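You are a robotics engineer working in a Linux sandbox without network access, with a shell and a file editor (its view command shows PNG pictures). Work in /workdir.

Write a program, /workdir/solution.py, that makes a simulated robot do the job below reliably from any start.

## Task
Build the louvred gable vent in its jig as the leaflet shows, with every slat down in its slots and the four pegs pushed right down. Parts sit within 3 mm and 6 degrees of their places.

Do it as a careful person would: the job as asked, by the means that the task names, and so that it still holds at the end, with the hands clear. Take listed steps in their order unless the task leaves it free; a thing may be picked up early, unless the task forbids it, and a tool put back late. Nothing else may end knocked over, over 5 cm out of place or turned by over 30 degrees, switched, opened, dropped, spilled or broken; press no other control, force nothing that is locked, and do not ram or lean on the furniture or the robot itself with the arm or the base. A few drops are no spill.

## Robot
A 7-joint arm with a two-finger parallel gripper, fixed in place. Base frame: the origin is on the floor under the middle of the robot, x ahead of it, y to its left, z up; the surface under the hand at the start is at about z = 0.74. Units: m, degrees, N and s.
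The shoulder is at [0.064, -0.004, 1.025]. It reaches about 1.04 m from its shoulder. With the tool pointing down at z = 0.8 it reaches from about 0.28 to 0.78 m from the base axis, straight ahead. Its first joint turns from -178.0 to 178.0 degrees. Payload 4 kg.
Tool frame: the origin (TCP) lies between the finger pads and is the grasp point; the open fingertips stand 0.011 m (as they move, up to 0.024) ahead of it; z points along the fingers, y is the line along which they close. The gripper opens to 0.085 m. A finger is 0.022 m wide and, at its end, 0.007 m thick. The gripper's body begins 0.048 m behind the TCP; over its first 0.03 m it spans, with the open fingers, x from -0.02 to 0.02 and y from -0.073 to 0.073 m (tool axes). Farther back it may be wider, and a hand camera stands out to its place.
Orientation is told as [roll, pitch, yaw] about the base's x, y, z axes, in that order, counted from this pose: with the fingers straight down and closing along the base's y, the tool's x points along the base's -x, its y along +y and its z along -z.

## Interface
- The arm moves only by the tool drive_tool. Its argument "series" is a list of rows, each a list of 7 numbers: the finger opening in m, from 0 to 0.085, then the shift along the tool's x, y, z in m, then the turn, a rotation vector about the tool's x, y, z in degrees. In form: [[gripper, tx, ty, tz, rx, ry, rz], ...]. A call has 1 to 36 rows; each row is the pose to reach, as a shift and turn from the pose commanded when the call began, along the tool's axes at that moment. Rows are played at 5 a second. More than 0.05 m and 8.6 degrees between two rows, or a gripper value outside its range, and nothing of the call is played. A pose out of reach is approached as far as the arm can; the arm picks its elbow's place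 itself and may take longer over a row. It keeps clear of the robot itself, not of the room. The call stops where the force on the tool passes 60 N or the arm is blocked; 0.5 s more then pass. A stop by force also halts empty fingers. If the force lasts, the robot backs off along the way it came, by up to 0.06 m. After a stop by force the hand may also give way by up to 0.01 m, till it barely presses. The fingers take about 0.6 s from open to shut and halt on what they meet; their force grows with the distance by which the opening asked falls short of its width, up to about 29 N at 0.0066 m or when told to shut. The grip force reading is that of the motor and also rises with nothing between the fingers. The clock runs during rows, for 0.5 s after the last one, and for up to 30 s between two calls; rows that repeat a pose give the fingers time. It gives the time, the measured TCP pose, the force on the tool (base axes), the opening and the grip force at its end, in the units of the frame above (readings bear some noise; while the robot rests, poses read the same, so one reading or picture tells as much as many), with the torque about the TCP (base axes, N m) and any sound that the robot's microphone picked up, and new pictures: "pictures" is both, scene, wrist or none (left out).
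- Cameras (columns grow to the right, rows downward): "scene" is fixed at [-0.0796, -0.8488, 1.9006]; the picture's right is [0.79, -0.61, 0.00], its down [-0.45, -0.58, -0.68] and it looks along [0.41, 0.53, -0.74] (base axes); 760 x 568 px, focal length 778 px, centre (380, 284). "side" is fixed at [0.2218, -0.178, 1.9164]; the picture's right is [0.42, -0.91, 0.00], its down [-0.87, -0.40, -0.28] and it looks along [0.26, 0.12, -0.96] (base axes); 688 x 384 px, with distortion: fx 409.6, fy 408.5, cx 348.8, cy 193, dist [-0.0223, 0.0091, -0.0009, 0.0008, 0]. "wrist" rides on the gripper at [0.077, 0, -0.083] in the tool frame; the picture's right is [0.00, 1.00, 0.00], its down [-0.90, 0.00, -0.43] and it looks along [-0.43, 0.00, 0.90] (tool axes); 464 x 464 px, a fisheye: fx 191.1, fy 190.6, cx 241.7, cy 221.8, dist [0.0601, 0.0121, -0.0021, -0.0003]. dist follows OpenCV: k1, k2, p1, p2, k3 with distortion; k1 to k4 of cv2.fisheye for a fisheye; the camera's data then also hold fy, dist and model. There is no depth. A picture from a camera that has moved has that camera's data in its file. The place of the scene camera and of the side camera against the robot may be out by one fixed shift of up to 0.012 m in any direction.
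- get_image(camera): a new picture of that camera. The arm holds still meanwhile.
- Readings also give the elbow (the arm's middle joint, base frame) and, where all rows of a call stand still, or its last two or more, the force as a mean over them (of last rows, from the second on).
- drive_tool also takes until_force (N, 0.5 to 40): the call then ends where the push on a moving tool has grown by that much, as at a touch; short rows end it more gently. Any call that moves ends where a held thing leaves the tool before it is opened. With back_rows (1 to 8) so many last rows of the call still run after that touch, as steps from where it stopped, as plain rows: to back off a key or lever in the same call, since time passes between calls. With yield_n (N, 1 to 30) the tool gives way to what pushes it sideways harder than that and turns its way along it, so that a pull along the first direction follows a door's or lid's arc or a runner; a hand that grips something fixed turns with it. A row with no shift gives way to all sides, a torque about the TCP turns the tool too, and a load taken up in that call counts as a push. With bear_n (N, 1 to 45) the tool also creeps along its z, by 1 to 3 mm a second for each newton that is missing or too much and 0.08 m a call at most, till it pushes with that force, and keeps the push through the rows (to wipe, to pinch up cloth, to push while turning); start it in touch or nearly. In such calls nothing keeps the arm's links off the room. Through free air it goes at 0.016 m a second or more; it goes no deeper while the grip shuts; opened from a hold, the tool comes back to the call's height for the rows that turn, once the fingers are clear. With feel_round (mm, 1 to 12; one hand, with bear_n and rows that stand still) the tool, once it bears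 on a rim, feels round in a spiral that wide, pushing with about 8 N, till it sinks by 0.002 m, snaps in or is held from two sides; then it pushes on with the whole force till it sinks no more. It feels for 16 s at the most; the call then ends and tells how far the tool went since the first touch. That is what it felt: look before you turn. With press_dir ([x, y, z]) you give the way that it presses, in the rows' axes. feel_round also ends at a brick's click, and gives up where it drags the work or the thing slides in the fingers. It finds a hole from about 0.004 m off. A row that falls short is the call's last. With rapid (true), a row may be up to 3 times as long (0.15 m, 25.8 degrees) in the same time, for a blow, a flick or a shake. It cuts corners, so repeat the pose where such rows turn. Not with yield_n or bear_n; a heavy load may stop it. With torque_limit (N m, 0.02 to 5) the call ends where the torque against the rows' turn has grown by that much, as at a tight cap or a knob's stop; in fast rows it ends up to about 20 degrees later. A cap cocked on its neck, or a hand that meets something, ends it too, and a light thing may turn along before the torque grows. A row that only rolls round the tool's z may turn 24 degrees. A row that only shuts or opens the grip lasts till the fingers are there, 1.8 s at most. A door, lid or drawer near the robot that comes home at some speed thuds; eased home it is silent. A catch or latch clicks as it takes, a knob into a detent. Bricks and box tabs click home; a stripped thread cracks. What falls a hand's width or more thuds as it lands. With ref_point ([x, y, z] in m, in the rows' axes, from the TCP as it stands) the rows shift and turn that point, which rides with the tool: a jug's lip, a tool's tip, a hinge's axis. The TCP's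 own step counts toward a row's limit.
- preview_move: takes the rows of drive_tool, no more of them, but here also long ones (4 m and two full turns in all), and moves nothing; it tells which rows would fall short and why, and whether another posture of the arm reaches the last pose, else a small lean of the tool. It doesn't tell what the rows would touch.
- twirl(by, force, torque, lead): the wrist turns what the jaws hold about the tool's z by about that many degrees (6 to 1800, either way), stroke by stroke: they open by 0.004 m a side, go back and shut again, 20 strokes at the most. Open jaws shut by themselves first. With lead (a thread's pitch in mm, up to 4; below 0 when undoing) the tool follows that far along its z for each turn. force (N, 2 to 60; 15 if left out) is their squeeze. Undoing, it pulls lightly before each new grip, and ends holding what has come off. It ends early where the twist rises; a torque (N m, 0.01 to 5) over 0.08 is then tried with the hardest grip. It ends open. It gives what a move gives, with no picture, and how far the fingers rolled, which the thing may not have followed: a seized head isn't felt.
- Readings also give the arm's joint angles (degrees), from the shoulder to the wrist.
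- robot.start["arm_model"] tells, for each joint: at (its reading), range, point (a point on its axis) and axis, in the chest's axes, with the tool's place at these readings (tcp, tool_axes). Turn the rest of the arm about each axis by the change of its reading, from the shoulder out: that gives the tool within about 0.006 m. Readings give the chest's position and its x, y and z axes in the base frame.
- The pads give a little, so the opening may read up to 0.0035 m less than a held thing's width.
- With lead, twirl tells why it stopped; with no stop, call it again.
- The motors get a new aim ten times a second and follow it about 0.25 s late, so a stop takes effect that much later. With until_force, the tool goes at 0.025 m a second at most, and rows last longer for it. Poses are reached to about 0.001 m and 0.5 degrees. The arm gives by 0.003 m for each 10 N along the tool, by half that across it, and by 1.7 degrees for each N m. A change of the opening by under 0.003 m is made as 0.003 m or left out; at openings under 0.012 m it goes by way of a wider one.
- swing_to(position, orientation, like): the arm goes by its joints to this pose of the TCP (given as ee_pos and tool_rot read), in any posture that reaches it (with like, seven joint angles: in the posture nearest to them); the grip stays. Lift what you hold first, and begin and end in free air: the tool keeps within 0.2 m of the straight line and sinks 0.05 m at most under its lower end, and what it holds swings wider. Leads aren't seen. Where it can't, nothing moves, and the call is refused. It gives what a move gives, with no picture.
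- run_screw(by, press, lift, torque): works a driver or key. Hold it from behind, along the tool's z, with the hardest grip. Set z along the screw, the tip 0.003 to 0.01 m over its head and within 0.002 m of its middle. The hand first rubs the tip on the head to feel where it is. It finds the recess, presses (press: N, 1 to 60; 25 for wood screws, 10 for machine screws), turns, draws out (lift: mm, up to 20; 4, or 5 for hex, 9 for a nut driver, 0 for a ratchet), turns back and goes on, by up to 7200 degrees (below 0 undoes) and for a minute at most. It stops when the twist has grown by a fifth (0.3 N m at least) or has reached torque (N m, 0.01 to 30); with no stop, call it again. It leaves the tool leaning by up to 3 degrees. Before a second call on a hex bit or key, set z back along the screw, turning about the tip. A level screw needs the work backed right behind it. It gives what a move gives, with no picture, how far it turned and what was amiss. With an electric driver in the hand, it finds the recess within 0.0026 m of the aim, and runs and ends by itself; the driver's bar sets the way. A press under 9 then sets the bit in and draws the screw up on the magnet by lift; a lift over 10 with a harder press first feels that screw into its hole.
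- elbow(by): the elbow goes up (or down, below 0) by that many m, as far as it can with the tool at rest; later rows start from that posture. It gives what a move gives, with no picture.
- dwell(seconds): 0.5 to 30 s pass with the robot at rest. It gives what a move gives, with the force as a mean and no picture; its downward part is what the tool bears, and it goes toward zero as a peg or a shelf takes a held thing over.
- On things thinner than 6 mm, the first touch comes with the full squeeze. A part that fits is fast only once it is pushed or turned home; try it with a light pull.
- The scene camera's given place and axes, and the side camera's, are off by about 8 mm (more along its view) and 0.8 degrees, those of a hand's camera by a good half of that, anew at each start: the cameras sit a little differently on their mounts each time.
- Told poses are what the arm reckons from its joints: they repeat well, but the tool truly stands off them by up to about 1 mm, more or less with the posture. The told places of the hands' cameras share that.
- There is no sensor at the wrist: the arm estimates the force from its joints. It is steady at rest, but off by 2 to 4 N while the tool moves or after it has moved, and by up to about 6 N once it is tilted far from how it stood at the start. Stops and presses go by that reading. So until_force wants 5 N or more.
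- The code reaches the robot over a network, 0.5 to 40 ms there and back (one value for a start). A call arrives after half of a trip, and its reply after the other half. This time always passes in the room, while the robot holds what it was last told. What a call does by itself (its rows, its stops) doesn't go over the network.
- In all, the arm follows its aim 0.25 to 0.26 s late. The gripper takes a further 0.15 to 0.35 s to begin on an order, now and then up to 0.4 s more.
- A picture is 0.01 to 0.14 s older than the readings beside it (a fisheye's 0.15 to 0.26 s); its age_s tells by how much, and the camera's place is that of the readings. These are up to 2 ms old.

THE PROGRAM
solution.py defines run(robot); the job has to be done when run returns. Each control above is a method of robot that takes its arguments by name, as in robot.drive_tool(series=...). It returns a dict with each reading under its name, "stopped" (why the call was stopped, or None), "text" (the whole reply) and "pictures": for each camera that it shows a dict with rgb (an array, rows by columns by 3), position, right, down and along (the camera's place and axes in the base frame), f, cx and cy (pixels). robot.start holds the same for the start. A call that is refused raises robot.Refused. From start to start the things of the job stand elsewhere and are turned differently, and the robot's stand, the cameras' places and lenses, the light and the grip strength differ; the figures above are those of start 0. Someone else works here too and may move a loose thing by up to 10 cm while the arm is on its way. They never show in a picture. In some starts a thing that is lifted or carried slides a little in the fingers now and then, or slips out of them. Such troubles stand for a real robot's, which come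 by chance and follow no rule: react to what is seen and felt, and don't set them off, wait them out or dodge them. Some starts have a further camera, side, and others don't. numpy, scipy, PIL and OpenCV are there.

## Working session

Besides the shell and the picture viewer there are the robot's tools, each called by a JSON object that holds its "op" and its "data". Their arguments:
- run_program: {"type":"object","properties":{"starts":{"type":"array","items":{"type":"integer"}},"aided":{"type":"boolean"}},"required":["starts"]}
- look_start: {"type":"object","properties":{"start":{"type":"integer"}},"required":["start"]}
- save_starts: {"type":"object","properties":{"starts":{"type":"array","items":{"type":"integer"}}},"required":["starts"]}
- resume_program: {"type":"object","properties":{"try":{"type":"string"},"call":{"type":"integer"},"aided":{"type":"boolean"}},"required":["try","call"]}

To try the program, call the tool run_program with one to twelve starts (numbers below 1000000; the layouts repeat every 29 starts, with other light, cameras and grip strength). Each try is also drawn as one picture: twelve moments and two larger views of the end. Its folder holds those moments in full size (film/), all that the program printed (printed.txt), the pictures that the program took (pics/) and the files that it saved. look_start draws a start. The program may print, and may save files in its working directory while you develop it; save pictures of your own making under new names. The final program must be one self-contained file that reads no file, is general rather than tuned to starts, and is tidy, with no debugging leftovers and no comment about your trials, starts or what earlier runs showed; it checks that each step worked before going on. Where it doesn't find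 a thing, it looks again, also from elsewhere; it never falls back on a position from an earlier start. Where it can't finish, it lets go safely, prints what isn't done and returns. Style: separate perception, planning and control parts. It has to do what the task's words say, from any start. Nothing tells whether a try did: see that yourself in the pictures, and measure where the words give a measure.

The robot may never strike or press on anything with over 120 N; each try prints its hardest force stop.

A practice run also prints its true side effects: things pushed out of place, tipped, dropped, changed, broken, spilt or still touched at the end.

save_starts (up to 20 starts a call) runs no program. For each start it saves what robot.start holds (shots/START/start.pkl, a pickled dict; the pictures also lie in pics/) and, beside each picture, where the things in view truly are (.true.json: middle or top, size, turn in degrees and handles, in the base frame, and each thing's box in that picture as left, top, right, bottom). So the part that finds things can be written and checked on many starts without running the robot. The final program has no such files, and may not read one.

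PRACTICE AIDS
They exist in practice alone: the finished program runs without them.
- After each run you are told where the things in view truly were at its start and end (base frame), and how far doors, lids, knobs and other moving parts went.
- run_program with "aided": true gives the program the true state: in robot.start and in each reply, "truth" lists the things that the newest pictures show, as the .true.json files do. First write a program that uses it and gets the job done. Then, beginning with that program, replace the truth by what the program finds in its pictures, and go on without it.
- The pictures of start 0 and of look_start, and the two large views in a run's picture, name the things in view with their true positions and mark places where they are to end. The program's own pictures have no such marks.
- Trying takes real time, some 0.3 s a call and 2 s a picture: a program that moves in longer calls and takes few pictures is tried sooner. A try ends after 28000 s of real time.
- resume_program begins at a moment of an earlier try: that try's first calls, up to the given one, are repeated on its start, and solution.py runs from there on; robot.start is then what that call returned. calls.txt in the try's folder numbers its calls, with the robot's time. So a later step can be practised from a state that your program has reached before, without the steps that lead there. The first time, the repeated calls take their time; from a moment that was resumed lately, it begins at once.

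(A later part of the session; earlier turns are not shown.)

```bash
cd /workdir/dev; cat x_drop.py x_fall.py x_dev.py rep.sh build.py ed.py
```

```text
# practice only: a few drops in each try; goes on after a lost slat or peg
_todo = {}
@wrap(Builder, 'take')
def _(old, self, part, g, seat):
    if not _todo:
        r = _rng[0]
        _todo.update({k: 1 for k in (r.choice(['front jamb', 'rail 1', 'rail 2', 'cover strip 1', 'cover strip 2']), f'slat {r.integers(1, 4)}', f'slat {r.integers(4, 7)}', f'peg {r.integers(1, 3)}', f'peg {r.integers(3, 5)}')})
    old(self, part, g, seat)
    if _todo.get(seat.label): _todo[seat.label] = 0; _arm_drop(); note('  will drop', seat.label)
@wrap(Builder, 'install')
def _(old, self, seat):
    try: old(self, seat)
    except Trouble as t:
        if seat.shape not in SMALL or self.arm.holding: raise
        note('GAVE UP', seat.label, t); print('gave up', seat.label); self.doubt = None; self.bench.missing = []
        for p in self.bench.parts(seat.shape):
            if p.astray: self.bench.loose.remove(p); self.bench.fixtures.append(p)
# practice only: lets parts fall on their way, and records where they land
_drop = {'row': None}
_rng = [None]
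@wrap(Arm, 'play')
def _(old, self, poses, touching=False, **options):
    k = _drop['row']
    if k is None or options or not self.holding or len(poses) < 2:
        return old(self, poses, touching, **options)
    _drop['row'] = None
    k = min(k, len(poses) - 1); start = self.aim
    rows = []
    for i, pose in enumerate(poses[:k + 1]):
        step = inverse(start) @ pose
        rows.append([float(v) for v in (self.grip if i < k - 2 else min(WIDE, self.holding + 0.005), *step[:3, 3], *rotation_vector(step))])
    self.reading = self.robot.drive_tool(series=rows); self.aim = self.pose; self.holding = 0.0
    old(self, [self.aim] * 3); note('DROPPED at row', k, pp(self.pose))
    raise Slipped('dropped for practice')
@wrap(Builder, '__init__')
def _(old, self, robot):
    old(self, robot); _rng[0] = np.random.default_rng(int(abs(robot.start['pictures']['scene']['rgb'].astype(int).sum())))
def _arm_drop(): _drop['row'] = int(_rng[0].integers(5, 20))
import pickle, traceback, time
np.set_printoptions(suppress=True, precision=2, linewidth=200)
_log = open('notes.txt', 'w'); _calls = [0]; _views = []; _last = {}
def pp(T): return f'[{T[0,3]*1000:.1f} {T[1,3]*1000:.1f} {T[2,3]*1000:.1f} h{heading(T[:3,0]):.2f} t{np.degrees(np.arccos(np.clip(T[2,2],-1,1))):.2f}]'
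def pv(T): return '[%.1f %.1f %.1f | %.2f %.2f %.2f]' % (*T[:3,3]*1000, *rotation_vector(T))
def note(*a):
    print(f'c{_calls[0]} v{len(_views)-1}', *[('%.3g' % x if isinstance(x, (float, np.floating)) else x) for x in a], file=_log, flush=True)
class Spy:
    def __init__(self, robot): self.robot, self.start, self.Refused, self.f = robot, robot.start, robot.Refused, open('trace.txt', 'w')
    def __getattr__(self, name):
        def call(**k):
            r = getattr(self.robot, name)(**k); _calls[0] += 1
            print(_calls[0], name, {a: (np.round(b[-1], 4).tolist(), len(b)) if a == 'series' else b for a, b in k.items()}, '->', r['text'].replace('\n', '; ')[:900], file=self.f, flush=True)
            return r
        return call
def wrap(owner, name):
    def deco(f):
        old = globals()[name] if owner is None else getattr(owner, name)
        new = lambda *a, **k: f(old, *a, **k)
        if owner is None: globals()[name] = new
        else: setattr(owner, name, new)
    return deco
_builder = []
@wrap(Arm, 'look')
def _(old, self):
    v = old(self); b = _builder[0]
    rec = dict(pic=self.reading['pictures']['wrist'], opening=self.opening, eye=self.eye.pose, cast=self.eye.cast, call=_calls[0], truth=self.reading.get('truth'),
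               bodies=[(x.shape.name, x.pose, x.held) for x in b.bench.bodies() + ([b.held] if b.held else [])])
    pickle.dump(rec, open(f'view{len(_views):03d}.pkl', 'wb')); _views.append(0)
    return v
@wrap(Builder, '__init__')
def _(old, self, robot): old(self, Spy(robot)); _builder.append(self)
@wrap(None, 'edge_support')
def _(old, *a, **k): _last['s'] = old(*a, **k); return _last['s']
@wrap(Trouble, '__init__')
def _(old, self, *a): old(self, *a); note('TROUBLE', *a, '|', _builder[0].arm.reading.get('stopped'))
@wrap(Bench, 'find_jig')
def _(old, self, views, close, frame, eye):
    r = old(self, views, close, frame, eye); note('jig', r, r and pp(self.jig.pose), r and credit(close, [self.jig, self.seated[0]], []), (eye.pose - CAMERA_MOUNT)[:3, 3] / MM); return r
@wrap(Bench, 'confirm')
def _(old, self, views, body):
    p = body.pose; r = old(self, views, body); note('  confirm', body.shape.name, len(views), _last['s'], pv(inverse(p) @ body.pose) if r else 'NO'); return r
@wrap(None, 'find_group')
def _(old, views, group, *a):
    r = old(views, group, *a); note('  find_group', group[0].shape.name, len(group), r[0], r[1] and pp(r[1][0].pose)); return r
@wrap(None, 'find_part')
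def _(old, views, part, *a):
    r = old(views, part, *a)
    if part.pose[0, 3]: note('  find_part', part.shape.name, r[0], r[1] and pp(r[1][0].pose), 'last', pp(part.pose))
    return r
@wrap(Builder, 'take')
def _(old, self, part, g, seat):
    note(seat.label, part.shape.name, pp(part.pose), 'cost', g.cost, 'hold', pv(g.hold.pose), g.opening, g.short); old(self, part, g, seat)
    note('  held', self.arm.opening, pv(g.hold.pose @ self.held.pose))
@wrap(Builder, 'push')
def _(old, self, part, w, o, a, d): note('PUSH', 'drag' if d else '', part.shape.name, pp(part.pose), o, pp(a), w / MM); old(self, part, w, o, a, d); note('  pushed', pp(part.pose))
@wrap(Builder, 'park')
def _(old, self, parking, *a): note('PARK', pp(parking.pose), pv(parking.pose)); old(self, parking, *a)
@wrap(Builder, 'work_towards')
def _(old, self, seat):
    t = time.process_time(); r = old(self, seat)
    if not r: note('  interim move', time.process_time() - t)
    return r
@wrap(Builder, 'aim')
def _(old, self, seat, spin):
    p = self.held.pose; r = old(self, seat, spin); note('  aim', _last['s'], pv(inverse(p) @ self.held.pose), 'bite', self.grasp.hold.bite(self.held) / MM); return r
@wrap(Builder, 'enter')
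def _(old, self, seat, spin, *a):
    r = old(self, seat, spin, *a)
    if not r or seat.shape not in SMALL and len(seat.lips): note('  entered' if r else '  CAUGHT', self.height(seat) / MM, self.height(seat, apply(self.held.pose, seat.shape.corners)) / MM, self.arm.reading['force'])
    return r
@wrap(Builder, 'lower')
def _(old, self, seat, *a): r = old(self, seat, *a); note('  down' if r else '  STUCK down', self.height(seat) / MM, self.arm.reading['force']); return r
@wrap(Builder, 'press')
def _(old, self, *a): r = old(self, *a); note('  pressed', r / MM); return r
@wrap(Bench, 'sight')
def _(old, self, view, part, spread):
    p = part.pose; r = old(self, view, part, spread)
    if not part.held: note('  seated', r, pv(inverse(p) @ part.pose))
    return r
@wrap(None, 'run')
def _(old, robot):
    try: old(robot)
    except Exception: note(traceback.format_exc()); print(traceback.format_exc().splitlines()[-1])
    import resource; note('end', _builder[0].arm.reading['clock'], time.process_time(), 'MB', resource.getrusage(resource.RUSAGE_SELF).ru_maxrss // 1024)
cd /workdir/runs; for d in $1*; do echo "== $d $(cat $d/printed.txt)"; grep -E "TROUBLE|CAUGHT|STUCK|PUSH|PARK|end |find_part|DROPPED|will drop|Trace" $d/notes.txt | grep -v "for practice" | sed 's/ last .*//; s/; the commanded.*//; s/\(PARK [^]]*\]\).*/\1/' | cut -c1-130 | head -${2:-30}; done
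import glob,sys
def source(): return ''.join(open(f).read() for f in sorted(glob.glob('/workdir/src/*.py'))).rstrip()+'\n'
if __name__=='__main__':
    s=source(); open('/workdir/dev/sol.py','w').write(s)
    extra=''.join('\n\n'+open(f'/workdir/dev/{n}.py').read() for n in sys.argv[1:])
    open('/workdir/solution.py','w').write(s+extra)
def sub(f,a,b):
    f='/workdir/src/'+f; s=open(f).read(); assert s.count(a)==1,(f,a,s.count(a)); open(f,'w').write(s.replace(a,b))
```

```bash
cd /workdir; cat src/00_head.py src/10_models.py; ls runs/020_start301 | head -5; ls runs/022_start102
```

```text
"""Builds the louvred gable vent in its jig.

The file has five parts: geometry helpers, models of the kit, perception (edge fits in pictures of
the wrist camera), planning (kinematics, clearances, grasps), and control (arm moves and the job).
Lengths are in metres and angles in degrees, except in the part drawings, which are in millimetres.
"""
import collections
import contextlib
import copy
import functools
import itertools

import cv2
import numpy as np
from scipy.spatial import cKDTree
from scipy.spatial.transform import Rotation

# ----------------------------------------------------------------------------------------------
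# Geometry
# ----------------------------------------------------------------------------------------------

MM = 0.001
X, Y, Z = np.eye(3)
TOOL_DOWN = np.diag([-1.0, 1.0, -1.0, 1.0])


def shift(x=0.0, y=0.0, z=0.0):
    """The 4x4 pose of a pure shift."""
    pose = np.eye(4)
    pose[:3, 3] = x, y, z
    return pose


def turn(vector):
    """The 4x4 pose of a pure turn, given as a rotation vector in degrees."""
    pose = np.eye(4)
    angle = float(np.linalg.norm(vector))
    if angle > 1e-9:
        x, y, z = np.asarray(vector) / angle
        cross = np.array([[0, -z, y], [z, 0, -x], [-y, x, 0]])
        angle = np.radians(angle)
        pose[:3, :3] += np.sin(angle) * cross + (1 - np.cos(angle)) * cross @ cross
    return pose


def turn_about(vector, pivot):
    return shift(*pivot) @ turn(vector) @ shift(*-np.asarray(pivot))


def inverse(pose):
    result = np.eye(4)
    result[:3, :3] = pose[:3, :3].T
    result[:3, 3] = -pose[:3, :3].T @ pose[:3, 3]
    return result


def apply(pose, points):
    return np.asarray(points) @ pose[:3, :3].T + pose[:3, 3]


def rotation_vector(pose):
    return Rotation.from_matrix(pose[:3, :3]).as_rotvec(degrees=True)


def angle_between(first, second):
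    return float(np.linalg.norm(rotation_vector(inverse(first) @ second)))


def distance_between(first, second):
    return float(np.linalg.norm(first[:3, 3] - second[:3, 3]))


def blend(first, second, share):
    """The pose that lies the given share of the way from the first to the second."""
    step = inverse(first) @ second
    return first @ shift(*step[:3, 3] * share) @ turn(rotation_vector(step) * share)


def unit(vectors):
    return vectors / np.maximum(np.linalg.norm(vectors, axis=-1, keepdims=True), 1e-12)


def heading(vector):
    return float(np.degrees(np.arctan2(vector[1], vector[0])))


def pose_from_axes(position, x_axis, y_axis, z_axis):
    pose = shift(*position)
    pose[:3, :3] = Rotation.from_matrix(np.column_stack([x_axis, y_axis, z_axis])).as_matrix()
    return pose


def tool_pose(reading):
    """The pose of the tool in a reading of the robot."""
    pose = shift(*reading["ee_pos"])
    pose[:3, :3] = Rotation.from_euler("xyz", reading["tool_rot"], degrees=True).as_matrix()
    return pose @ TOOL_DOWN


def tool_angles(pose):
    return Rotation.from_matrix((pose @ TOOL_DOWN)[:3, :3]).as_euler("xyz", degrees=True)


# ----------------------------------------------------------------------------------------------
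# Models of the kit and of the hand
# ----------------------------------------------------------------------------------------------

TABLE_Z = 0.74
BOARD = 12.0            # thickness of the jig's board
JAMB_Y, RAIL_X = 77.0, 140.0    # places of jambs and rails, from the middle of the jig
SLOT_XS = -5.25 + 38.0 * (np.arange(6) - 2.5)     # where the slots cross a jamb's half height
SLOT_UP = unit(X + Z)   # the way out of a slot
HOLE = 6.4              # radius of the peg holes
PLAY = 0.004            # how far the top of a slat can give way in the rack

# Spreads of what is known before a fit: shifts (m) and turns (degrees) along the parent's axes.
LYING = (0.02, 0.02, 0.0001, 0.01, 0.01, 10)
LEANING = (0.01, 0.01, 0.01, 10, 10, 10)
IN_RACK = (0.003, 0.003, 0.0002, 1, 1, 2)
IN_HOLE = (0.003, 0.003, 0.0002, 1, 1, 1)
SEATED = (0.0004, 0.0004, 0.00005, 0.01, 0.01, 0.15)
RELEASED = (0.002, 0.002, 0.002, 1, 1, 1)
MOUNTED = (0.01, 0.01, 0.01, 0.7, 0.7, 0.7)
PINCHED = (0.0003, 0.0001, 0.0001, 0.1, 0.1, 0.1)
SLIDDEN = (0.005, 0.0002, 0.005, 0.3, 5, 0.15)


def prism_edges(outline, axis, low, high):
    """Edges (start, end, normal, other normal) of an outline drawn out along an axis."""
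    def point(corner, height):
        return np.roll([height, corner[0], corner[1]], axis).astype(float)

    corners = np.array(outline, float)
    following = np.roll(corners, -1, axis=0)
    if np.sum(corners[:, 0] * following[:, 1] - corners[:, 1] * following[:, 0]) < 0:
        return prism_edges(outline[::-1], axis, low, high)
    normals = [unit(point((dy, -dx), 0)) for dx, dy in following - corners]
    along, edges = np.eye(3)[axis], []
    for k, (start, end) in enumerate(zip(corners, following)):
        edges += [(point(start, low), point(end, low), normals[k], -along),
                  (point(start, high), point(end, high), normals[k], along),
                  (point(start, low), point(start, high), normals[k], normals[k - 1])]
    return edges


def box_edges(low, high):
    outline = [(low[0], low[1]), (high[0], low[1]), (high[0], high[1]), (low[0], high[1])]
    return prism_edges(outline, 2, low[2], high[2])


def rim_edges(centre, radius, face, solid=False):
    """Short edges round a hole in a face, or round the end of a solid rod."""
    edges = []
    for angle in np.radians(np.arange(0, 360, 22.5)):
        out = np.cos(angle) * X + np.sin(angle) * Y
        middle, step = np.add(centre, radius * out), 0.1 * np.cross(Z, out)
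        edges.append((middle - step, middle + step, face, out if solid else face))
    return edges


def both_ends(low, high):
    """A box and its mirror image in x."""
    return [(low, high), ((-high[0], low[1], low[2]), (-low[0], high[1], high[2]))]


def box_frame(low, high):
    """Points along the twelve edges of a box."""
    steps = [np.linspace(a, b, 2 + int((b - a) / 0.012)) for a, b in zip(low, high)]
    grid = np.array(list(itertools.product(*steps)))
    return grid[np.sum((grid == low) | (grid == high), axis=1) >= 2]


def box_pieces(low, high):
    """The corners of the short pieces into which a box is cut to draw it through a fisheye."""
    cuts = [np.linspace(a, b, 2 + int((b - a) / 0.06)) for a, b in zip(low, high)]
    spans = itertools.product(*(zip(cut, cut[1:]) for cut in cuts))
    return [list(itertools.product(*span)) for span in spans]


class Shape:
    """A rigid thing as sampled edges, which pictures show, and boxes, which hide and collide."""

    def __init__(self, name, edges, boxes, spacing=3.0, lathe=(), colour="wood"):
        self.name, self.colour = name, colour
        self.lathe = np.array(lathe) * MM       # heights and radii, if it is round about z
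        self.boxes = np.array(boxes, float) * MM
        self.low, self.high = self.boxes[:, 0].min(axis=0), self.boxes[:, 1].max(axis=0)
        self.size = self.high - self.low
        self.corners = np.array(list(itertools.product(*zip(self.low, self.high))))
        rows = []
        for number, (start, end, normal, other) in enumerate(edges):
            length = np.linalg.norm(end - start)
            count = max(1, int((length - 3) / spacing))
            for place in np.linspace(2.5, length - 2.5, count) if count > 1 else [length / 2]:
                tangent = (end - start) / length
                rows.append([*(start + place * tangent) * MM, *tangent, *normal, *other, number])
        self.samples = np.array(rows).reshape(-1, 13)
        self.shell = np.vstack([box_frame(low, high) for low, high in self.boxes] + [self.boxes.mean(axis=1)])
        self.pieces = np.vstack([box_pieces(low, high) for low, high in self.boxes])

    def samples_from(self, eye):
        """Rows of point, tangent, two face normals and edge number, as seen from a point."""
        if not len(self.lathe):
            return self.samples
        front, rows = unit(eye * [1, 1, 0]), [self.samples]
        heights = np.arange(self.low[2] + 0.0015, self.high[2] - 0.003, 0.003)
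        radii = np.interp(heights, *self.lathe.T)
        lean = min(0.9, radii.max() / max(np.linalg.norm(eye[:2]), 1e-6))
        for side in (-1, 1):
            out = side * np.sqrt(1 - lean ** 2) * np.cross(Z, front) + lean * front
            rows += [[*(radius * out + height * Z), *Z, *front, *front, 100 + side]
                     for height, radius in zip(heights, radii)]
        return np.vstack(rows)

    def marks(self):
        """A few dozen of the samples, spread evenly over the places and directions of the edges."""
        keys, chosen = np.hstack([self.samples[:, :3], 0.02 * np.abs(self.samples[:, 3:6])]), [0]
        while len(chosen) < 48:
            chosen.append(int(cKDTree(keys[chosen]).query(keys)[0].argmax()))
        return self.samples[chosen]

    def marks_from(self, eyes, ups):
        """Points, tangents and weights of a few edges, for many eyes and upward directions at once."""
        if not len(self.lathe):
            points, faces = self.marks[:, :3], self.marks[:, 6:12].reshape(-1, 2, 3)
            facing = np.einsum("nki,kfi->nkf", unit(eyes[:, None] - points), faces).max(axis=2) > 0.1
            on_top = np.einsum("ni,kfi->nkf", ups, faces).max(axis=2) > 0.5
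            return points, self.marks[:, 3:6], facing * np.where(on_top, 1, 0.4)
        front = unit(eyes * [1, 1, 0])[:, None]
        aside, heights = np.cross(Z, front), np.linspace(self.low[2], self.high[2], 7)[:, None]
        radii = np.interp(heights, *self.lathe.T)
        ends = heights[::6] * Z - np.sign(heights[::6] * eyes[:, None, 2:]) * radii[::6] * front
        points = np.hstack([heights * Z + radii * aside, heights * Z - radii * aside, ends])
        return points, np.hstack([np.tile(Z, (len(eyes), 14, 1)), aside, aside]), np.repeat([2, 4], [14, 2])


def jamb_shape(name, side):
    """A jamb, notches up, with its slots in the face that looks along side * y."""
    outline = [(-25, -164), (-25, 164), (25, 164), (25, 152.35), (0, 152.35), (0, 127.65),
               (25, 127.65), (25, -127.65), (0, -127.65), (0, -152.35), (25, -152.35), (25, -164)]
    edges = [edge for edge in prism_edges(outline, 1, -12, 12)
             if not np.allclose((edge[0] + edge[1]) / 2, (0, 12 * side, 25))]
    face, across, last = side * Y, np.cross(Y, SLOT_UP), -127.65
    for x in SLOT_XS:
        lip, middle = x + 16.3, np.array([x, 12 * side, 0])
        edges += [(np.array([last, 12 * side, 25]), np.array([lip, 12 * side, 25]), Z, face),
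                  (np.array([lip, 4 * side, 25]), np.array([lip, 12 * side, 25]), Z, across),
                  (np.array([lip, 4 * side, 25]), np.array([lip + 15, 4 * side, 25]), Z, face)]
        for wall in (-4.25 * across, 4.25 * across):
            edges.append((middle + wall - 25 * SLOT_UP, middle + wall + 20 * SLOT_UP, face, face))
        last = lip + 18
    for x in (-RAIL_X, RAIL_X):
        edges += rim_edges((x, 0, 0), HOLE - 0.2, Z) + rim_edges((x, 0, -25), HOLE - 0.2, -Z)
    boxes = [((-164, -12, -25), (164, 12, 0)), ((-127.65, -12, -25), (127.65, 12, 25))]
    return Shape(name, edges, boxes + both_ends((152.35, -12, -25), (164, 12, 25)), colour="red")


def rail_shape():
    outline = [(25, -100.6), (25, 100.6), (-25, 100.6), (-25, 89.5), (0.5, 89.5), (0.5, 64.3),
               (-25, 64.3), (-25, -64.3), (0.5, -64.3), (0.5, -89.5), (-25, -89.5), (-25, -100.6)]
    edges = prism_edges(outline, 1, -11.92, 11.92)
    for x in (-JAMB_Y, JAMB_Y):
        edges += rim_edges((x, 0, 25), HOLE + 0.1, Z) + rim_edges((x, 0, 0.5), HOLE + 0.1, -Z)
    boxes = [((-100.6, -12, 0.5), (100.6, 12, 25)), ((-64.3, -12, -25), (64.3, 12, 25))]
    return Shape("rail", edges, boxes + both_ends((89.5, -12, -25), (100.6, 12, 25)))


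def strip_shape():
    edges = box_edges((-157.8, -15.85, -7.5), (157.8, 15.85, 7.5))
    for x, side in itertools.product((-RAIL_X, RAIL_X), (-1, 1)):
        edges += rim_edges((x, 0, 7.5 * side), HOLE + 0.1, side * Z)
    return Shape("cover strip", edges, [((-158, -16, -7.5), (158, 16, 7.5))])


def slat_shape():
    outline = [(-27.6, -69), (-27.6, 69), (-24.6, 71.7), (24.6, 71.7), (27.6, 69), (27.6, -69),
               (24.6, -71.7), (-24.6, -71.7)]
    boxes = [((-69, -4, -28), (69, 4, 28)), ((-72, -4, -25), (72, 4, 25))]
    return Shape("slat", prism_edges(outline, 1, -3.7, 3.7), boxes)


def peg_shape():
    """A peg with its pointed end down."""
    edges = rim_edges((0, 0, 42.2), 5.3, Z, solid=True) + rim_edges((0, 0, -42.5), 3, -Z, solid=True)
    boxes = [((-4.2, -4.2, -37), (4.2, 4.2, 42.5)), ((-6, -0.5, -31), (6, 0.5, 41)),
             ((-0.5, -6, -31), (0.5, 6, 41)), ((-2.1, -2.1, -42.5), (2.1, 2.1, -37))]
    return Shape("peg", edges, boxes, lathe=[(-42.5, 3), (-31, 6), (42.5, 6)])


def block_shape(name, size):
    half = np.array(size) / 2
    return Shape(name, box_edges(-half, half), [(-half, half)])


def leaflet_shape():
    """The sheet, with the room behind it that its stand takes up."""
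    edges = box_edges((-210, -148.5, -0.5), (210, 148.5, 0.5))
    return Shape("leaflet", edges, [((-210, -148.5, -120), (210, 148.5, 0.5))], spacing=12.0)


def jig_shape():
    """The board with its four pockets; the origin is on the table under its middle."""
    board = ((-181.7, -105.8, 0), (181.7, 105.8, BOARD))
    edges, boxes = [edge for edge in box_edges(*board) if edge[0][2] + edge[1][2] > BOARD], [board]
    top = BOARD + 13.7
    for y in (-JAMB_Y, JAMB_Y):
        outline = [(153.2, y - 24.8), (179.8, y - 24.8), (179.8, y + 24.8), (153.2, y + 24.8),
                   (153.2, y + 12.65), (164.65, y + 12.65), (164.65, y - 12.65), (153.2, y - 12.65)]
        for end in (-1, 1):
            pocket = prism_edges([(end * a, b) for a, b in outline], 2, BOARD, top)
            edges += [edge for edge in pocket if edge[0][2] + edge[1][2] > 2 * BOARD]
        boxes += (both_ends((153.2, y - 24.8, BOARD), (179.8, y - 12.65, top))
                  + both_ends((153.2, y + 12.65, BOARD), (179.8, y + 24.8, top))
                  + both_ends((164.65, y - 24.8, BOARD), (179.8, y + 24.8, top)))
    return Shape("jig", edges, boxes)


def fingertip(opening):
    """How far the fingertips stand ahead of the TCP."""
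    return float(np.sqrt(0.0572 ** 2 - (opening / 2 - 0.005) ** 2) - 0.0335)


def hand_boxes(opening):
    """Boxes that hold the fingers, the gripper's body and the wrist, in the tool frame."""
    half, tip = opening / 2 / MM, fingertip(opening) / MM
    finger = [((-11.5, half, tip - 5), (11.5, half + 7.5, tip)),
              ((-11.5, half, tip - 14), (11.5, half + 10, tip - 5)),
              ((-11.5, half, tip - 39), (11.5, half + 14, tip - 14)),
              ((-16, half + 1, tip - 46), (16, half + 25, tip - 36)),
              ((-20, half * 0.75, -62), (20, half + 33, tip - 44))]
    mirrored = [((low[0], -high[1], low[2]), (high[0], -low[1], high[2])) for low, high in finger]
    body = [((-20, -66 - half / 6, -95), (20, 66 + half / 6, -54)),
            ((-38, -43, -150), (38, 43, -64)), ((-48, -48, -340), (48, 48, -150))]
    return finger + mirrored + body


@functools.lru_cache(maxsize=None)
def hand_shape(opening):
    camera = [((55, -25, -125), (102, 25, -72)), ((35, -48, -210), (100, 48, -125))]
    return Shape("hand", [], hand_boxes(opening) + camera)


CAMERA_MOUNT = pose_from_axes((0.07633, -0.0003, -0.08384), Y, (-0.9025, 0, -0.4307),
                              (-0.4307, 0, 0.9025))

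JIG, RAIL, STRIP, SLAT, PEG = jig_shape(), rail_shape(), strip_shape(), slat_shape(), peg_shape()
BACK_JAMB, FRONT_JAMB = jamb_shape("back jamb", -1), jamb_shape("front jamb", 1)
PARTS = FRONT_JAMB, SLAT, RAIL, STRIP, PEG
SMALL = SLAT, PEG       # parts that the camera can't place well while they are in the hand
PEG_BLOCK = block_shape("peg block", (148, 40, 32))
SLAT_RACK = block_shape("slat rack", (90, 214, 26))
LEAFLET = leaflet_shape()
LEAFLET_LEAN = shift(z=0.004) @ turn(58 * X) @ shift(y=0.1485)     # from the middle of its foot
BACK_SEAT = shift(0, JAMB_Y * MM, (BOARD + 25) * MM)


class Body:
    """A thing at a pose: in the base frame, or in the tool frame while it is held."""

    def __init__(self, shape, pose, freedom=LYING, held=False):
        self.shape, self.pose, self.freedom, self.held = shape, pose, freedom, held
        self.holder = None      # the rack or block in which it stands
        self.astray = False     # whether it has been dropped, or left short of its seat
        self.lost_at = None     # its pose when it went missing
        self.tried = []         # the tool poses with which the hand has gone for it

    @property
    def centre(self):
        return self.pose[:3, 3]

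    @property
    def axis(self):
        """The direction of its length."""
        return self.pose[:3, np.argmax(self.shape.size)]

    @property
    def footing(self):
        """The frame on the table under it."""
        return on_table(*self.centre[:2], heading(self.pose[:3, 0]))

    @property
    def level_attitude(self):
        """Its turn in space, if it sank down on the face that is lowest."""
        attitude = shift(*-self.centre) @ self.pose
        if self.shape is PEG:
            attitude = attitude @ turn(heading(attitude[2]) * Z)
        axis = np.argmax(np.abs(attitude[2, :3]))
        up = attitude[:3, axis] * np.sign(attitude[2, axis])
        return turn(np.degrees(np.arccos(min(up[2], 1))) * unit(np.cross(up, Z))) @ attitude

    @property
    def lowest(self):
        return float(apply(self.pose, self.shape.shell)[:, 2].min())

    @property
    def highest(self):
        return float(apply(self.pose, self.shape.shell)[:, 2].max())


def resting(shape, attitude=np.eye(4), x=0.0, y=0.0, z=0.0, freedom=LYING):
    """A body on a level surface, at a place given in millimetres."""
    return Body(shape, shift(x * MM, y * MM, z * MM - Body(shape, attitude).lowest) @ attitude, freedom)


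def placed(group, frame):
    return [Body(body.shape, frame @ body.pose, body.freedom) for body in group]


def on_table(x, y, angle):
    return shift(x, y, TABLE_Z) @ turn(angle * Z)


def distances_to_boxes(points, boxes):
    outside = np.maximum(boxes[:, None, 0] - points, points - boxes[:, None, 1])
    return np.linalg.norm(np.maximum(outside, 0), axis=2) + np.minimum(outside.max(axis=2), 0)


def gap(first, second, enough):
    """The distance between two bodies, told no higher than what is enough."""
    least = enough
    for one, other in ((first, second), (second, first)):
        points = apply(inverse(other.pose) @ one.pose, one.shape.shell)
        near = ((points > other.shape.low - enough) & (points < other.shape.high + enough)).all(axis=1)
        if near.any():
            least = min(least, distances_to_boxes(points[near], other.shape.boxes).min())
    return float(least)


def clearance(body, obstacles, enough=0.05):
    """The least distance from a body to the obstacles."""
    corners = apply(body.pose, body.shape.corners)
    low, high = corners.min(axis=0) - enough, corners.max(axis=0) + enough
    least = enough
    for other in obstacles:
        corners = apply(other.pose, other.shape.corners)
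        if (corners.min(axis=0) < high).all() and (corners.max(axis=0) > low).all():
            least = min(least, gap(body, other, enough))
    return least


UPRIGHT, ABOUT, ON_SIDE, ON_END = np.eye(4), turn(180 * Z), turn(90 * X), turn(-90 * Y)
HALF_TURNS = [UPRIGHT, ABOUT, turn(180 * X), turn(180 * Y)]

# The kit as it is laid out: groups of bodies, each with the one that rests on the table first.
JIG_GROUP = [Body(JIG, np.eye(4)), Body(BACK_JAMB, BACK_SEAT)]
KIT = [[resting(FRONT_JAMB)],
       [resting(SLAT_RACK)] + [resting(SLAT, y=y, z=8, freedom=IN_RACK) for y in range(-90, 91, 36)],
       [resting(PEG_BLOCK)] + [resting(PEG, x=x, z=8, freedom=IN_HOLE) for x in range(-54, 55, 36)],
       [resting(STRIP)], [resting(RAIL)], [resting(STRIP)], [resting(RAIL)]]


calls.txt
film.png
notes.txt
printed.txt
solution.py
```

```bash
cd /workdir; cat src/30_planning.py src/35_plans.py
```

```text
# ----------------------------------------------------------------------------------------------
# Planning
# ----------------------------------------------------------------------------------------------

WIDE = 0.085            # the widest opening
RELEASE = 0.007         # how much the fingers open to let go of a part
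PUSH_GAP = 0.006        # how far behind a part the fingers come down to push it
TRUNK = 0.185           # how far the hand keeps from the robot's upright axis
HAND_EXTREMES = [(0, 0, 0.02), (0.1, 0, -0.07), (0.1, 0, -0.21), (0, -0.073, -0.07), (0, 0.073, -0.07)]


class Kinematics:
    """The arm's joints and poses, for postures with the elbow straight up."""

    def __init__(self, start):
        model, chest = start["arm_model"], np.array(start["chest position"])
        self.at, self.limits = np.array(model["at"]), np.array(model["range"])
        self.points, self.axes = np.array(model["point"]) + chest, unit(np.array(model["axis"]))
        self.tool = pose_from_axes(np.array(model["tcp"]) + chest, *model["tool_axes"])
        links = self.links(np.zeros(7))
        upright = np.array([apply(link, point) for link, point in zip(links, self.points)])
        self.upright_tool = links[-1] @ self.tool
        self.shoulder = np.array([*upright[0, :2], upright[1, 2]])
        self.upper_arm, self.forearm = upright[3, 2] - upright[1, 2], upright[5, 2] - upright[3, 2]
        self.hand, self.offset = self.upright_tool[2, 3] - upright[5, 2], upright[5, 1] - upright[0, 1]

    def links(self, joints):
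        motions = [turn_about(axis * change, point)
                   for axis, point, change in zip(self.axes, self.points, joints - self.at)]
        return list(itertools.accumulate(motions, np.matmul))

    def pose(self, joints):
        return self.links(joints)[-1] @ self.tool

    def joints(self, pose, spare=0.0):
        """The joint angles for a tool pose, or None if it isn't well within reach."""
        if np.linalg.norm((apply(pose, HAND_EXTREMES) - self.shoulder)[:, :2], axis=1).min() < TRUNK + spare:
            return None
        wrist = apply(pose, -self.hand * Z) - self.shoulder
        out = np.sqrt(max(wrist[0] ** 2 + wrist[1] ** 2 - self.offset ** 2, 1e-6))
        bend = (out ** 2 + wrist[2] ** 2 - self.upper_arm ** 2 - self.forearm ** 2) / (2 * self.upper_arm * self.forearm)
        if abs(bend) >= 1:
            return None
        elbow = np.arccos(bend)
        swing = heading(wrist) - heading((out, self.offset))
        lean = np.degrees(np.arctan2(out, wrist[2])
                          - np.arctan2(self.forearm * np.sin(elbow), self.upper_arm + self.forearm * bend))
        rest = inverse(turn(swing * Z) @ turn((lean + np.degrees(elbow)) * Y)) @ pose @ inverse(self.upright_tool)
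        fifth, sixth, seventh = Rotation.from_matrix(rest[:3, :3]).as_euler("ZYZ", degrees=True)
        joints = np.array([swing, lean, 0, np.degrees(elbow), -fifth, sixth, -seventh])
        room = np.minimum(joints - self.limits[:, 0], self.limits[:, 1] - joints)
        return joints if (room > (5, 5, 0, 3, 45, 5, 8)).all() and joints[3] > 15 and sixth > 10 else None

    def strain(self, pose):
        """How awkward a pose is for the arm: 0 if easy, infinite if out of reach."""
        joints = self.joints(pose, 0.015)
        if joints is None:
            return np.inf
        return max(0, 30 - joints[3]) / 20 + max(0, 25 - joints[5]) / 15 + max(0, abs(joints[6]) - 140) / 25


def hand_at(pose, opening):
    return Body(hand_shape(round(opening, 3)), pose)


def raised(pose, by):
    return shift(z=by) @ pose


def route(kinematics, start, goal, opening, load, obstacles, margin=0.02):
    """Tool poses that lead up from the start, over everything, and down to the goal; or None."""
    def movers(pose):
        return [hand_at(pose, opening)] + ([Body(load.shape, pose @ load.pose)] if load else [])

    def short_of(pose, height):
        return max(0.0, height - min(body.lowest for body in movers(pose)))

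    def room(pose):
        return min(clearance(body, obstacles, margin) for body in movers(pose))

    def free(pose):
        return kinematics.joints(pose) is not None and room(pose) >= margin

    def free_leg(end, top):
        shares = np.linspace(0, 1, 3 + int(distance_between(end, top) / 0.015))[1:-1]
        needed = min(room(end) - 0.002, margin / 2)
        return all(room(blend(end, top, share)) > needed for share in shares)

    def lifted(pose, height):
        """The joints for the pose lifted to a height; drawn in or out, or else swung downwards, if need be."""
        inward = unit((kinematics.shoulder - pose[:3, 3]) * [1, 1, 0])
        for base in pose, turn_about(np.degrees(np.cross(Z, pose[:3, 2])), apply(pose, -0.2 * Z)) @ pose:
            rise = short_of(base, height)
            for pull in sorted(np.arange(-0.02, rise / 2 + 0.011, 0.005), key=abs):
                joints = kinematics.joints(shift(*pull * inward + rise * Z) @ base)
                if joints is not None and free_leg(pose, kinematics.pose(joints)):
                    return joints
        return None

    for height in TABLE_Z + np.array([0.115, 0.15, 0.19, 0.24, 0.3, 0.36, 0.1, 0.085, 0.07, 0.05]):
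        first, last = lifted(start, height), lifted(goal, height)
        if first is None or last is None:
            continue
        count = 2 + int(np.max(np.abs(last - first) / [2.5, 2.5, 5, 4, 6, 6, 6]))
        poses = [kinematics.pose(joints) for joints in np.linspace(first, last, count)]
        poses = [raised(pose, short_of(pose, height - 0.02)) for pose in poses]
        if all(free(pose) for pose in poses):
            return [pose for pose in poses if min(distance_between(pose, end) + angle_between(pose, end) * MM
                                                  for end in (start, goal)) > 0.004] + [goal]
    return None


def fingers_at(point, pitch, opening, corner=0.0):
    """The tool pose with the fingertips at a point, or with their lower corner there.

    The fingers close along y. The camera is towards x, and they point that way by the pitch.
    """
    return shift(*point) @ turn(-pitch * Y) @ turn(180 * X) @ shift(corner * (pitch > 0), 0, -fingertip(opening))


def viewpoint(position, bearing, pitch=0.0):
    """The tool pose that puts the camera at a position, on the side of the tool given by a bearing."""
    attitude = turn(bearing * Z) @ turn(-pitch * Y) @ turn(180 * X)
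    return shift(*position) @ attitude @ shift(*-CAMERA_MOUNT[:3, 3])


class Seat:
    """Where a part belongs: midway between two anchors on bodies that are already in the jig."""

    def __init__(self, label, shape, anchors, lips=(), secure=16, up=Z):
        self.label, self.shape, self.anchors, self.up = label, shape, anchors, up
        self.lips = np.multiply(lips, MM)       # how far out the part is where it may catch
        self.secure = secure * MM               # how far out it may be let go
        self.travel = max(self.lips, default=0.0)

    @property
    def pose(self):
        first, second = (apply(body.pose, np.multiply(point, MM)) for body, point in self.anchors)
        along = unit(second - first)
        across = unit(np.cross(self.up, along))
        return pose_from_axes((first + second) / 2, along, across, np.cross(along, across))

    def backed_out(self, pose, by):
        return shift(*by * self.up) @ pose


class Parking(Seat):
    """A seat for a part that is to rest as a body rests, on the table or in its holder."""

    def __init__(self, body):
        lips = [(body.holder.highest - body.lowest) / MM] if body.holder else []
        super().__init__("parking place", body.shape, (), lips)
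        self.body = body

    @property
    def pose(self):
        return self.body.pose


def seats(bench):
    """The seats in the leaflet's order; each is worked out once the parts before it are in."""
    jig, back = bench.jig, bench.seated[0]
    yield Seat("front jamb", FRONT_JAMB, [(jig, (x, -JAMB_Y, BOARD + 25)) for x in (-164, 164)], [13.7], 3.5)
    front = bench.seated[-1]
    for number, x in enumerate(SLOT_XS, 1):
        anchors = [(jamb, x * X + 1.5 * SLOT_UP) for jamb in (front, back)]
        yield Seat(f"slat {number}", SLAT, anchors, [62], 45, jig.pose[:3, :3] @ SLOT_UP)
    for number, x in enumerate((RAIL_X, -RAIL_X), 1):
        yield Seat(f"rail {number}", RAIL, [(jamb, x * X) for jamb in (front, back)], [50, 25], 3.5)
    rails = bench.seated[-1], bench.seated[-2]
    for number, y in enumerate((JAMB_Y, -JAMB_Y), 1):
        yield Seat(f"cover strip {number}", STRIP, [(rail, (y, 0, 32.5)) for rail in rails])
    for number, (strip, x) in enumerate(itertools.product(bench.seated[-2:], (RAIL_X, -RAIL_X)), 1):
        yield Seat(f"peg {number}", PEG, [(strip, (x + step, 0, -15)) for step in (-1, 1)], [60], 45)


# Ways to hold each part: what they cost, the attitudes in which it rests, the best pitch of the tool,
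# depths of the fingertips below its top and offsets along it (mm, the best first).
SIDES, OFFSETS = [ON_SIDE, inverse(ON_SIDE)], (0, -20, 20, -40, 40, -70, 70)
GRIPS = {FRONT_JAMB: [(0, [UPRIGHT, ABOUT], 20, (30, 22), OFFSETS),
                      (2, SIDES + [ABOUT @ side for side in SIDES], 35, (20, 14), OFFSETS),
                      (2, HALF_TURNS[2:], 35, (30, 22), OFFSETS)],
         RAIL: [(0, [UPRIGHT], 10, (20, 16, 13), OFFSETS[:5]),
                (2, SIDES, 35, (20, 14), OFFSETS[:5]),
                (2, HALF_TURNS[2:3], 35, (28, 20), OFFSETS[:5])],
         STRIP: [(0, [UPRIGHT], 5, (13.5,), (0, 30, -30, -60, 60)),
                 (2, [ON_SIDE], 35, (24, 16), OFFSETS)],
         SLAT: [(0, [UPRIGHT], 0, (20, 16), OFFSETS[:5]),
                (2, [ON_SIDE], 0, (7,), OFFSETS[:5])],
         PEG: [(0, [UPRIGHT], 0, (17.5,), (0,)),
               (2, [ON_END], 50, (11,), (-25, -15)),
               (4, [ON_END, inverse(ON_END)], 20, (11,), (0, -20, 20))]}
SYMMETRIES = {FRONT_JAMB: HALF_TURNS[:1], RAIL: HALF_TURNS[:2], STRIP: HALF_TURNS, SLAT: HALF_TURNS,
              PEG: [turn(angle * Z) for angle in range(0, 360, 15)]}


class Hold(collections.namedtuple("Hold", "cost pose width out")):
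    """A tool pose in a part's frame by which it can be held, with the shift that takes the fingers off it."""

    def clear_of(self, pose):
        """The tool pose just off a part at a pose."""
        return pose @ self.pose @ shift(*self.out)

    def bite(self, held):
        """How far the fingertips reach below the top of a part, as it now sits in the hand."""
        up = self.pose[:3, :3] @ unit(self.out)
        tips = apply(inverse(held.pose), [(x, 0, fingertip(self.width)) for x in (-0.011, 0.011)])
        return float(np.max(held.shape.corners @ up) - np.min(tips @ up))


Grasp = collections.namedtuple("Grasp", "cost hold taken opening seated short")
Move = collections.namedtuple("Move", "part grasp seat")
Push = collections.namedtuple("Push", "part way opening start dragging")


@functools.lru_cache(maxsize=None)
def holds(shape):
    """All holds of a shape, the best first."""
    found = []
    for extra, attitudes, best_pitch, depths, offsets in GRIPS[shape]:
        for attitude, pitch, depth, along in itertools.product(attitudes, range(0, 61, 5), depths, offsets):
            _, width, height = np.ptp(apply(attitude, shape.corners), axis=0)
            tips = (along * MM, 0, height / 2 - depth * MM + 0.0115 * np.sin(np.radians(pitch)))
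            tool = fingers_at(tips, pitch, width)
            cost = extra + abs(pitch - best_pitch) / 25 + abs(along - offsets[0]) / 40 + (depths[0] - depth) / 8
            if abs(pitch - best_pitch) <= 45 and clearance(hand_at(tool, width + 0.01), [Body(shape, attitude)]) > 0.004:
                found.append(Hold(cost, inverse(attitude) @ tool, width, max(40, depth + 24) * MM * tool[2, :3]))
    return sorted(found, key=lambda hold: hold.cost)


def pose_cost(kinematics, pose, opening, obstacles, *ways):
    """How awkward and how tight it is for the hand to be at a pose, and to go some ways from it."""
    if pose[2, 2] > -0.25 or hand_at(pose, opening).lowest < TABLE_Z + 0.0005:
        return np.inf
    poses = [pose] + [shift(*share * way) @ pose for way in ways for share in (1, 0.3)]
    strain, room = max(kinematics.strain(pose) for pose in poses), 0.006
    for pose in poses if strain < np.inf else ():
        room = clearance(hand_at(pose, opening), obstacles, room)
        if room < 0.001:
            return np.inf
    return strain + (0.006 - room) / 0.003


def cheapest(options, cost):
    """The cheapest of (extra cost, option) pairs, as (whole cost, option)."""
    best = np.inf, None
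    for extra, option in sorted(options, key=lambda pair: pair[0]):
        if extra < best[0]:
            best = min(best, (extra + cost(*option), option), key=lambda pair: pair[0])
    return best


def plan_taking(kinematics, part, hold, obstacles):
    """How best to take a part by a hold, as (cost, (spin of the part, opening))."""
    def cost(spin, opening):
        pose = part.pose @ spin @ hold.pose
        failures = sum(distance_between(pose, other) < 0.012 and angle_between(pose, other) < 12 for other in part.tried)
        total = 1.5 * failures + pose_cost(kinematics, pose, opening, obstacles, pose[:3, :3] @ hold.out)
        blocked = total < np.inf and clearance(hand_at(pose, hold.width + 0.002), obstacles, 0.002) < 0
        return np.inf if blocked else total

    return cheapest([((0.01 - slack) * 100, (spin, hold.width + 2 * slack))
                     for spin in SYMMETRIES[part.shape] for slack in (0.01, 0.007, 0.004)], cost)


def plan_seating(kinematics, seat, hold, obstacles):
    """How best to seat a part by a hold, as (cost, (spin of the part, how far short it is let go))."""
    def cost(spin, short):
        pose = seat.backed_out(goal @ spin @ hold.pose, short)
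        return pose_cost(kinematics, pose, hold.width + RELEASE, obstacles,
                         (seat.travel + 0.025 - short) * seat.up, pose[:3, :3] @ hold.out)

    goal, shorts = seat.pose, (0, 0.01, 0.02, 0.03, 0.042) if seat.secure > 0.042 else (0,)
    return cheapest([(short * 50, (spin, short)) for spin in SYMMETRIES[seat.shape] for short in shorts], cost)


def plan_grasp(kinematics, part, seat, obstacles, choices=None, limit=np.inf):
    """The best grasp that serves both to take a part and to seat it; or None."""
    best = None
    for hold in holds(part.shape) if choices is None else choices:
        if hold.cost >= limit:
            break
        take, taken = plan_taking(kinematics, part, hold, obstacles)
        if hold.cost + take < limit:
            put, seated = plan_seating(kinematics, seat, hold, obstacles)
            if hold.cost + take + put < limit and route(
                    kinematics, raised(part.pose @ taken[0] @ hold.pose, 0.03),
                    seat.backed_out(seat.pose @ seated[0] @ hold.pose, seat.travel + 0.025),
                    hold.width, Body(part.shape, inverse(hold.pose)), obstacles):
                best = Grasp(hold.cost + take + put, hold, *taken, *seated)
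                limit = best.cost
    return best


def usable_holds(plan, kinematics, target, obstacles):
    """The holds for which there is a plan to take a part, or to seat one."""
    return [hold for hold in holds(target.shape) if plan(kinematics, target, hold, obstacles)[0] < np.inf]


def plan_direct(kinematics, bench, parts, seat):
    """The best move that brings one of some parts into a seat; or None."""
    moves = [Move(part, plan_grasp(kinematics, part, seat, bench.bodies(part)), seat) for part in parts]
    return min((move for move in moves if move.grasp), key=lambda move: move.grasp.cost, default=None)


def plan_righting(kinematics, bench, part, seat):
    """A move that takes a leaning slat by its top edge, so that the shutting fingers stand it up; or None."""
    if part.shape is not SLAT or abs(part.pose[2, 0]) > 0.05 or not 0.72 < abs(part.pose[2, 2]) < 0.97:
        return None
    upright, = placed([resting(SLAT, z=(part.lowest - TABLE_Z) / MM)], part.footing)
    obstacles, spins = bench.bodies(part), SYMMETRIES[SLAT][:2]
    choices = [hold for hold in holds(SLAT) if hold.width < 0.01 and all(
        clearance(hand_at(upright.pose @ spin @ hold.pose, opening), obstacles) > 0.001
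        for spin in spins for opening in (0.025, 0.055))]
    grasp = plan_grasp(kinematics, upright, seat, obstacles, choices)
    return grasp and Move(part, grasp._replace(opening=0.055, taken=inverse(part.pose) @ upright.pose @ grasp.taken), seat)


def parking_places(bench, part, attitudes):
    """Bodies that rest as a part might be parked, upright or in some attitudes, on spots that others have left."""
    upright = [] if part.shape is PEG else [resting(part.shape)]
    turned = [resting(part.shape, turn(bearing * Z) @ attitude, x=along)
              for along in (0, -80, 80) for bearing in range(0, 360, 45) for attitude in attitudes]
    places = [place for bodies, spots in ((upright, bench.vacated), (turned, bench.vacated[:3]))
              for spot in spots for place in placed(bodies, spot.footing)]
    return [place for place in places if clearance(place, bench.bodies(part)) > 0.015]


def plan_parking(kinematics, bench, part, wanted, seat):
    """A move that parks a part, so that then the wanted one, which may be the same, can go to a seat; or None."""
    rest, best, limit = bench.bodies(part, wanted), None, np.inf
    for_taking = usable_holds(plan_taking, kinematics, part, bench.bodies(part))
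    for_seating = for_taking and usable_holds(plan_seating, kinematics, seat, rest)
    for place in parking_places(bench, part, [ON_END] if part.shape is PEG else [ON_END, inverse(ON_END)]):
        first = plan_grasp(kinematics, part, Parking(place), bench.bodies(part), for_taking, limit)
        after = (place, seat, rest) if part is wanted else (wanted, seat, rest + [place])
        second = first and plan_grasp(kinematics, *after, for_seating, limit - first.cost)
        if second and route(kinematics, first.hold.clear_of(place.pose @ first.seated),
                            second.hold.clear_of(after[0].pose @ second.taken), second.opening, None, rest + [place]):
            best, limit = Move(part, first, Parking(place)), first.cost + second.cost - 0.5
    return best


def awkwardness(kinematics, part, seat, obstacles):
    """The cost of a grasp that brings a part to a seat; without one, a higher figure for how hemmed in it is."""
    usable = usable_holds(plan_taking, kinematics, part, obstacles)
    grasp = plan_grasp(kinematics, part, seat, obstacles, usable)
    crowding = sum(0.1 - clearance(part, [other], 0.1) for other in obstacles)
    return grasp.cost if grasp else 8 + 20 / len(usable) if usable else 30 + 100 * crowding


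def plan_clearing(kinematics, bench, part, seat):
    """A move that takes a part out of a tight spot and lays it down where it is easier to take; or None."""
    obstacles, best = bench.bodies(part), None
    usable = usable_holds(plan_taking, kinematics, part, obstacles)
    limit = awkwardness(kinematics, part, seat, obstacles) - 0.1
    for place in parking_places(bench, part, [part.level_attitude]):
        grasp = plan_grasp(kinematics, part, Parking(place), obstacles, usable)
        cost = awkwardness(kinematics, place, seat, obstacles) if grasp else np.inf
        if cost < limit:
            best, limit = Move(part, grasp, Parking(place)), cost
    return best


def stances(part, direction):
    """Ways to set the fingertips behind a part, or on it, to shift it: (cost, (opening, tool pose, whether on it))."""
    def backed_off(tool, opening, back, room):
        while clearance(hand_at(tool, opening), [part]) < room:
            tool = shift(*0.002 * back) @ tool
        return tool

    frame, height = shift(*part.centre[:2], part.lowest) @ turn(heading(-direction) * Z), part.highest - part.lowest
    length, breadth, _ = np.ptp(apply(inverse(frame) @ part.pose, part.shape.corners), axis=0)
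    spread, along = float(np.clip(breadth - 0.03, 0, WIDE)), part.axis
    ways = [(bearing, 0, opening) for bearing in (0, 180) for opening in (spread, 0)] + [(90, 0, 0), (-90, 0, 0)]
    ways += [(bearing, pitch, spread) for bearing in (0, 180) for pitch in (25, 35, 45, 55) if height < 0.02]
    for bearing, pitch, opening in ways if abs(np.sin(np.radians(2 * (heading(along) - heading(direction))))) < 0.5 else ():
        tool = frame @ turn(bearing * Z) @ fingers_at((0, 0, 0.003), pitch, opening, 0.0115)
        yield pitch / 50 + (opening < spread), (opening, backed_off(tool, opening, -direction, PUSH_GAP), False)
    aside = max(np.sort(part.shape.size)[1] / 4, 0.007)
    for bearing, x, y in itertools.product((0, 90, 180, 270), (0, -0.3, 0.3), (0, -1, 1)) if height < length else ():
        point = part.centre + x * part.shape.size.max() * along + y * aside * np.cross(Z, along)
        tool = shift(*point) @ turn((heading(along) + bearing) * Z) @ fingers_at((0, 0, 0), 0, 0.0)
        yield 1 + abs(x) + abs(y) / 3, (0.0, backed_off(tool, 0.0, Z, 0.0), True)


def plan_push(kinematics, bench, part, seat):
    """A stroke of the fingertips that brings a lying part to where it is easier to take for a seat; or None."""
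    def effort(opening, start, _):
        return pose_cost(kinematics, start, opening, obstacles, 0.05 * Z, way, 0.8 * way, 0.55 * way) + 20 * length

    obstacles, best, limit = bench.bodies(part), None, np.inf
    along, present = unit(part.axis * [1, 1, 0]), awkwardness(kinematics, part, seat, obstacles)
    for angle in 0, 180, 90, 270, 45, 135, 225, 315:
        direction, costs = apply(turn(angle * Z), along), [present]
        options = list(stances(part, direction))
        for length in np.arange(0.02, 0.26, 0.02):
            way = length * direction
            moved, (cost, stance) = Body(part.shape, shift(*way) @ part.pose), cheapest(options, effort)
            if cost >= limit or clearance(moved, obstacles) < -0.002 or not bench.is_table(moved.centre):
                break
            costs.append(awkwardness(kinematics, moved, seat, obstacles))
            if max(costs[-2:]) < min(present, limit - cost):
                best, limit = Push(part, way, *stance), cost + max(costs[-2:])
    return best


def plans_for(kinematics, bench, seat):
    """Moves and pushes that lead towards filling a seat, or None for each that fails; the best first."""
    parts = bench.parts(seat.shape)
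    for some in [part for part in parts if part.astray], [part for part in parts if not part.astray]:
        yield plan_direct(kinematics, bench, some, seat)
        yield from (plan_righting(kinematics, bench, part, seat) for part in some)
        yield from (plan_parking(kinematics, bench, part, part, seat) for part in some)
    for plan in plan_clearing, plan_push:
        yield from (plan(kinematics, bench, part, seat) for part in parts if part.highest - part.lowest < 0.06)
    for wanted, part in itertools.product(parts, bench.parts(RAIL) + bench.parts(STRIP)):
        if part is not wanted and clearance(part, [wanted], 0.2) < 0.15:
            yield plan_parking(kinematics, bench, part, wanted, seat)


def plan_press(kinematics, seat, obstacles, tool):
    """The tool pose, turned little from a given one, with shut fingertips on a seated part; or None."""
    tops = [seat.pose @ spin @ fingers_at(seat.shape.high * Z, pitch, 0.0, 0.01)
            for spin in SYMMETRIES[seat.shape] for pitch in range(0, 46, 5)]
    options = [(angle_between(top, tool) / 60 + (1 + top[:3, 2] @ seat.up) * 10, (top,))
               for top in tops if top[:3, 2] @ seat.up < 0]
    cost, option = cheapest(options, lambda top: pose_cost(kinematics, top, 0.0, obstacles, 0.06 * seat.up))
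    return option[0] if cost < np.inf else None


def plan_view(kinematics, position, bearing=None):
    """An easy tool pose with the camera near a position, leaning outwards as far as needed; or None."""
    outward = unit((position - kinematics.shoulder) * [1, 1, 0])
    options = []
    for pitch, back, swing in itertools.product((0, 10, 20, 30), (0, 0.04, 0.08, 0.14, -0.05), (0, -20, 20, -45, 45)):
        facing = swing + (heading(outward) if bearing is None else bearing)
        pose = viewpoint(position - back * outward, facing, pitch)
        options.append((2 * kinematics.strain(pose) + pitch / 30 + abs(back) / 0.05 + abs(swing) / 30, pose))
    cost, pose = min(options, key=lambda option: option[0])
    return pose if cost < np.inf else None


def wiggle(seat, goal, start, end, reach):
    """Tool poses that work a part inwards from one depth to another, shaking it to all sides."""
    frame, poses = seat.pose, []
    spin = 0 if seat.shape is PEG else 0.7 * np.degrees(reach / seat.shape.high[0])
    for row, share in enumerate(np.linspace(0, 1, 34)):
        size = min(1, 3 * share, 8 * (1 - share))
        x, y, angle = size * np.sin(row * np.array([0.55, 0.95, 0.7]))
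        offset = frame @ shift(reach * x, reach * y) @ turn(spin * angle * Z) @ inverse(frame)
        poses.append(seat.backed_out(offset @ goal, start + share * (end - start)))
    return poses
```

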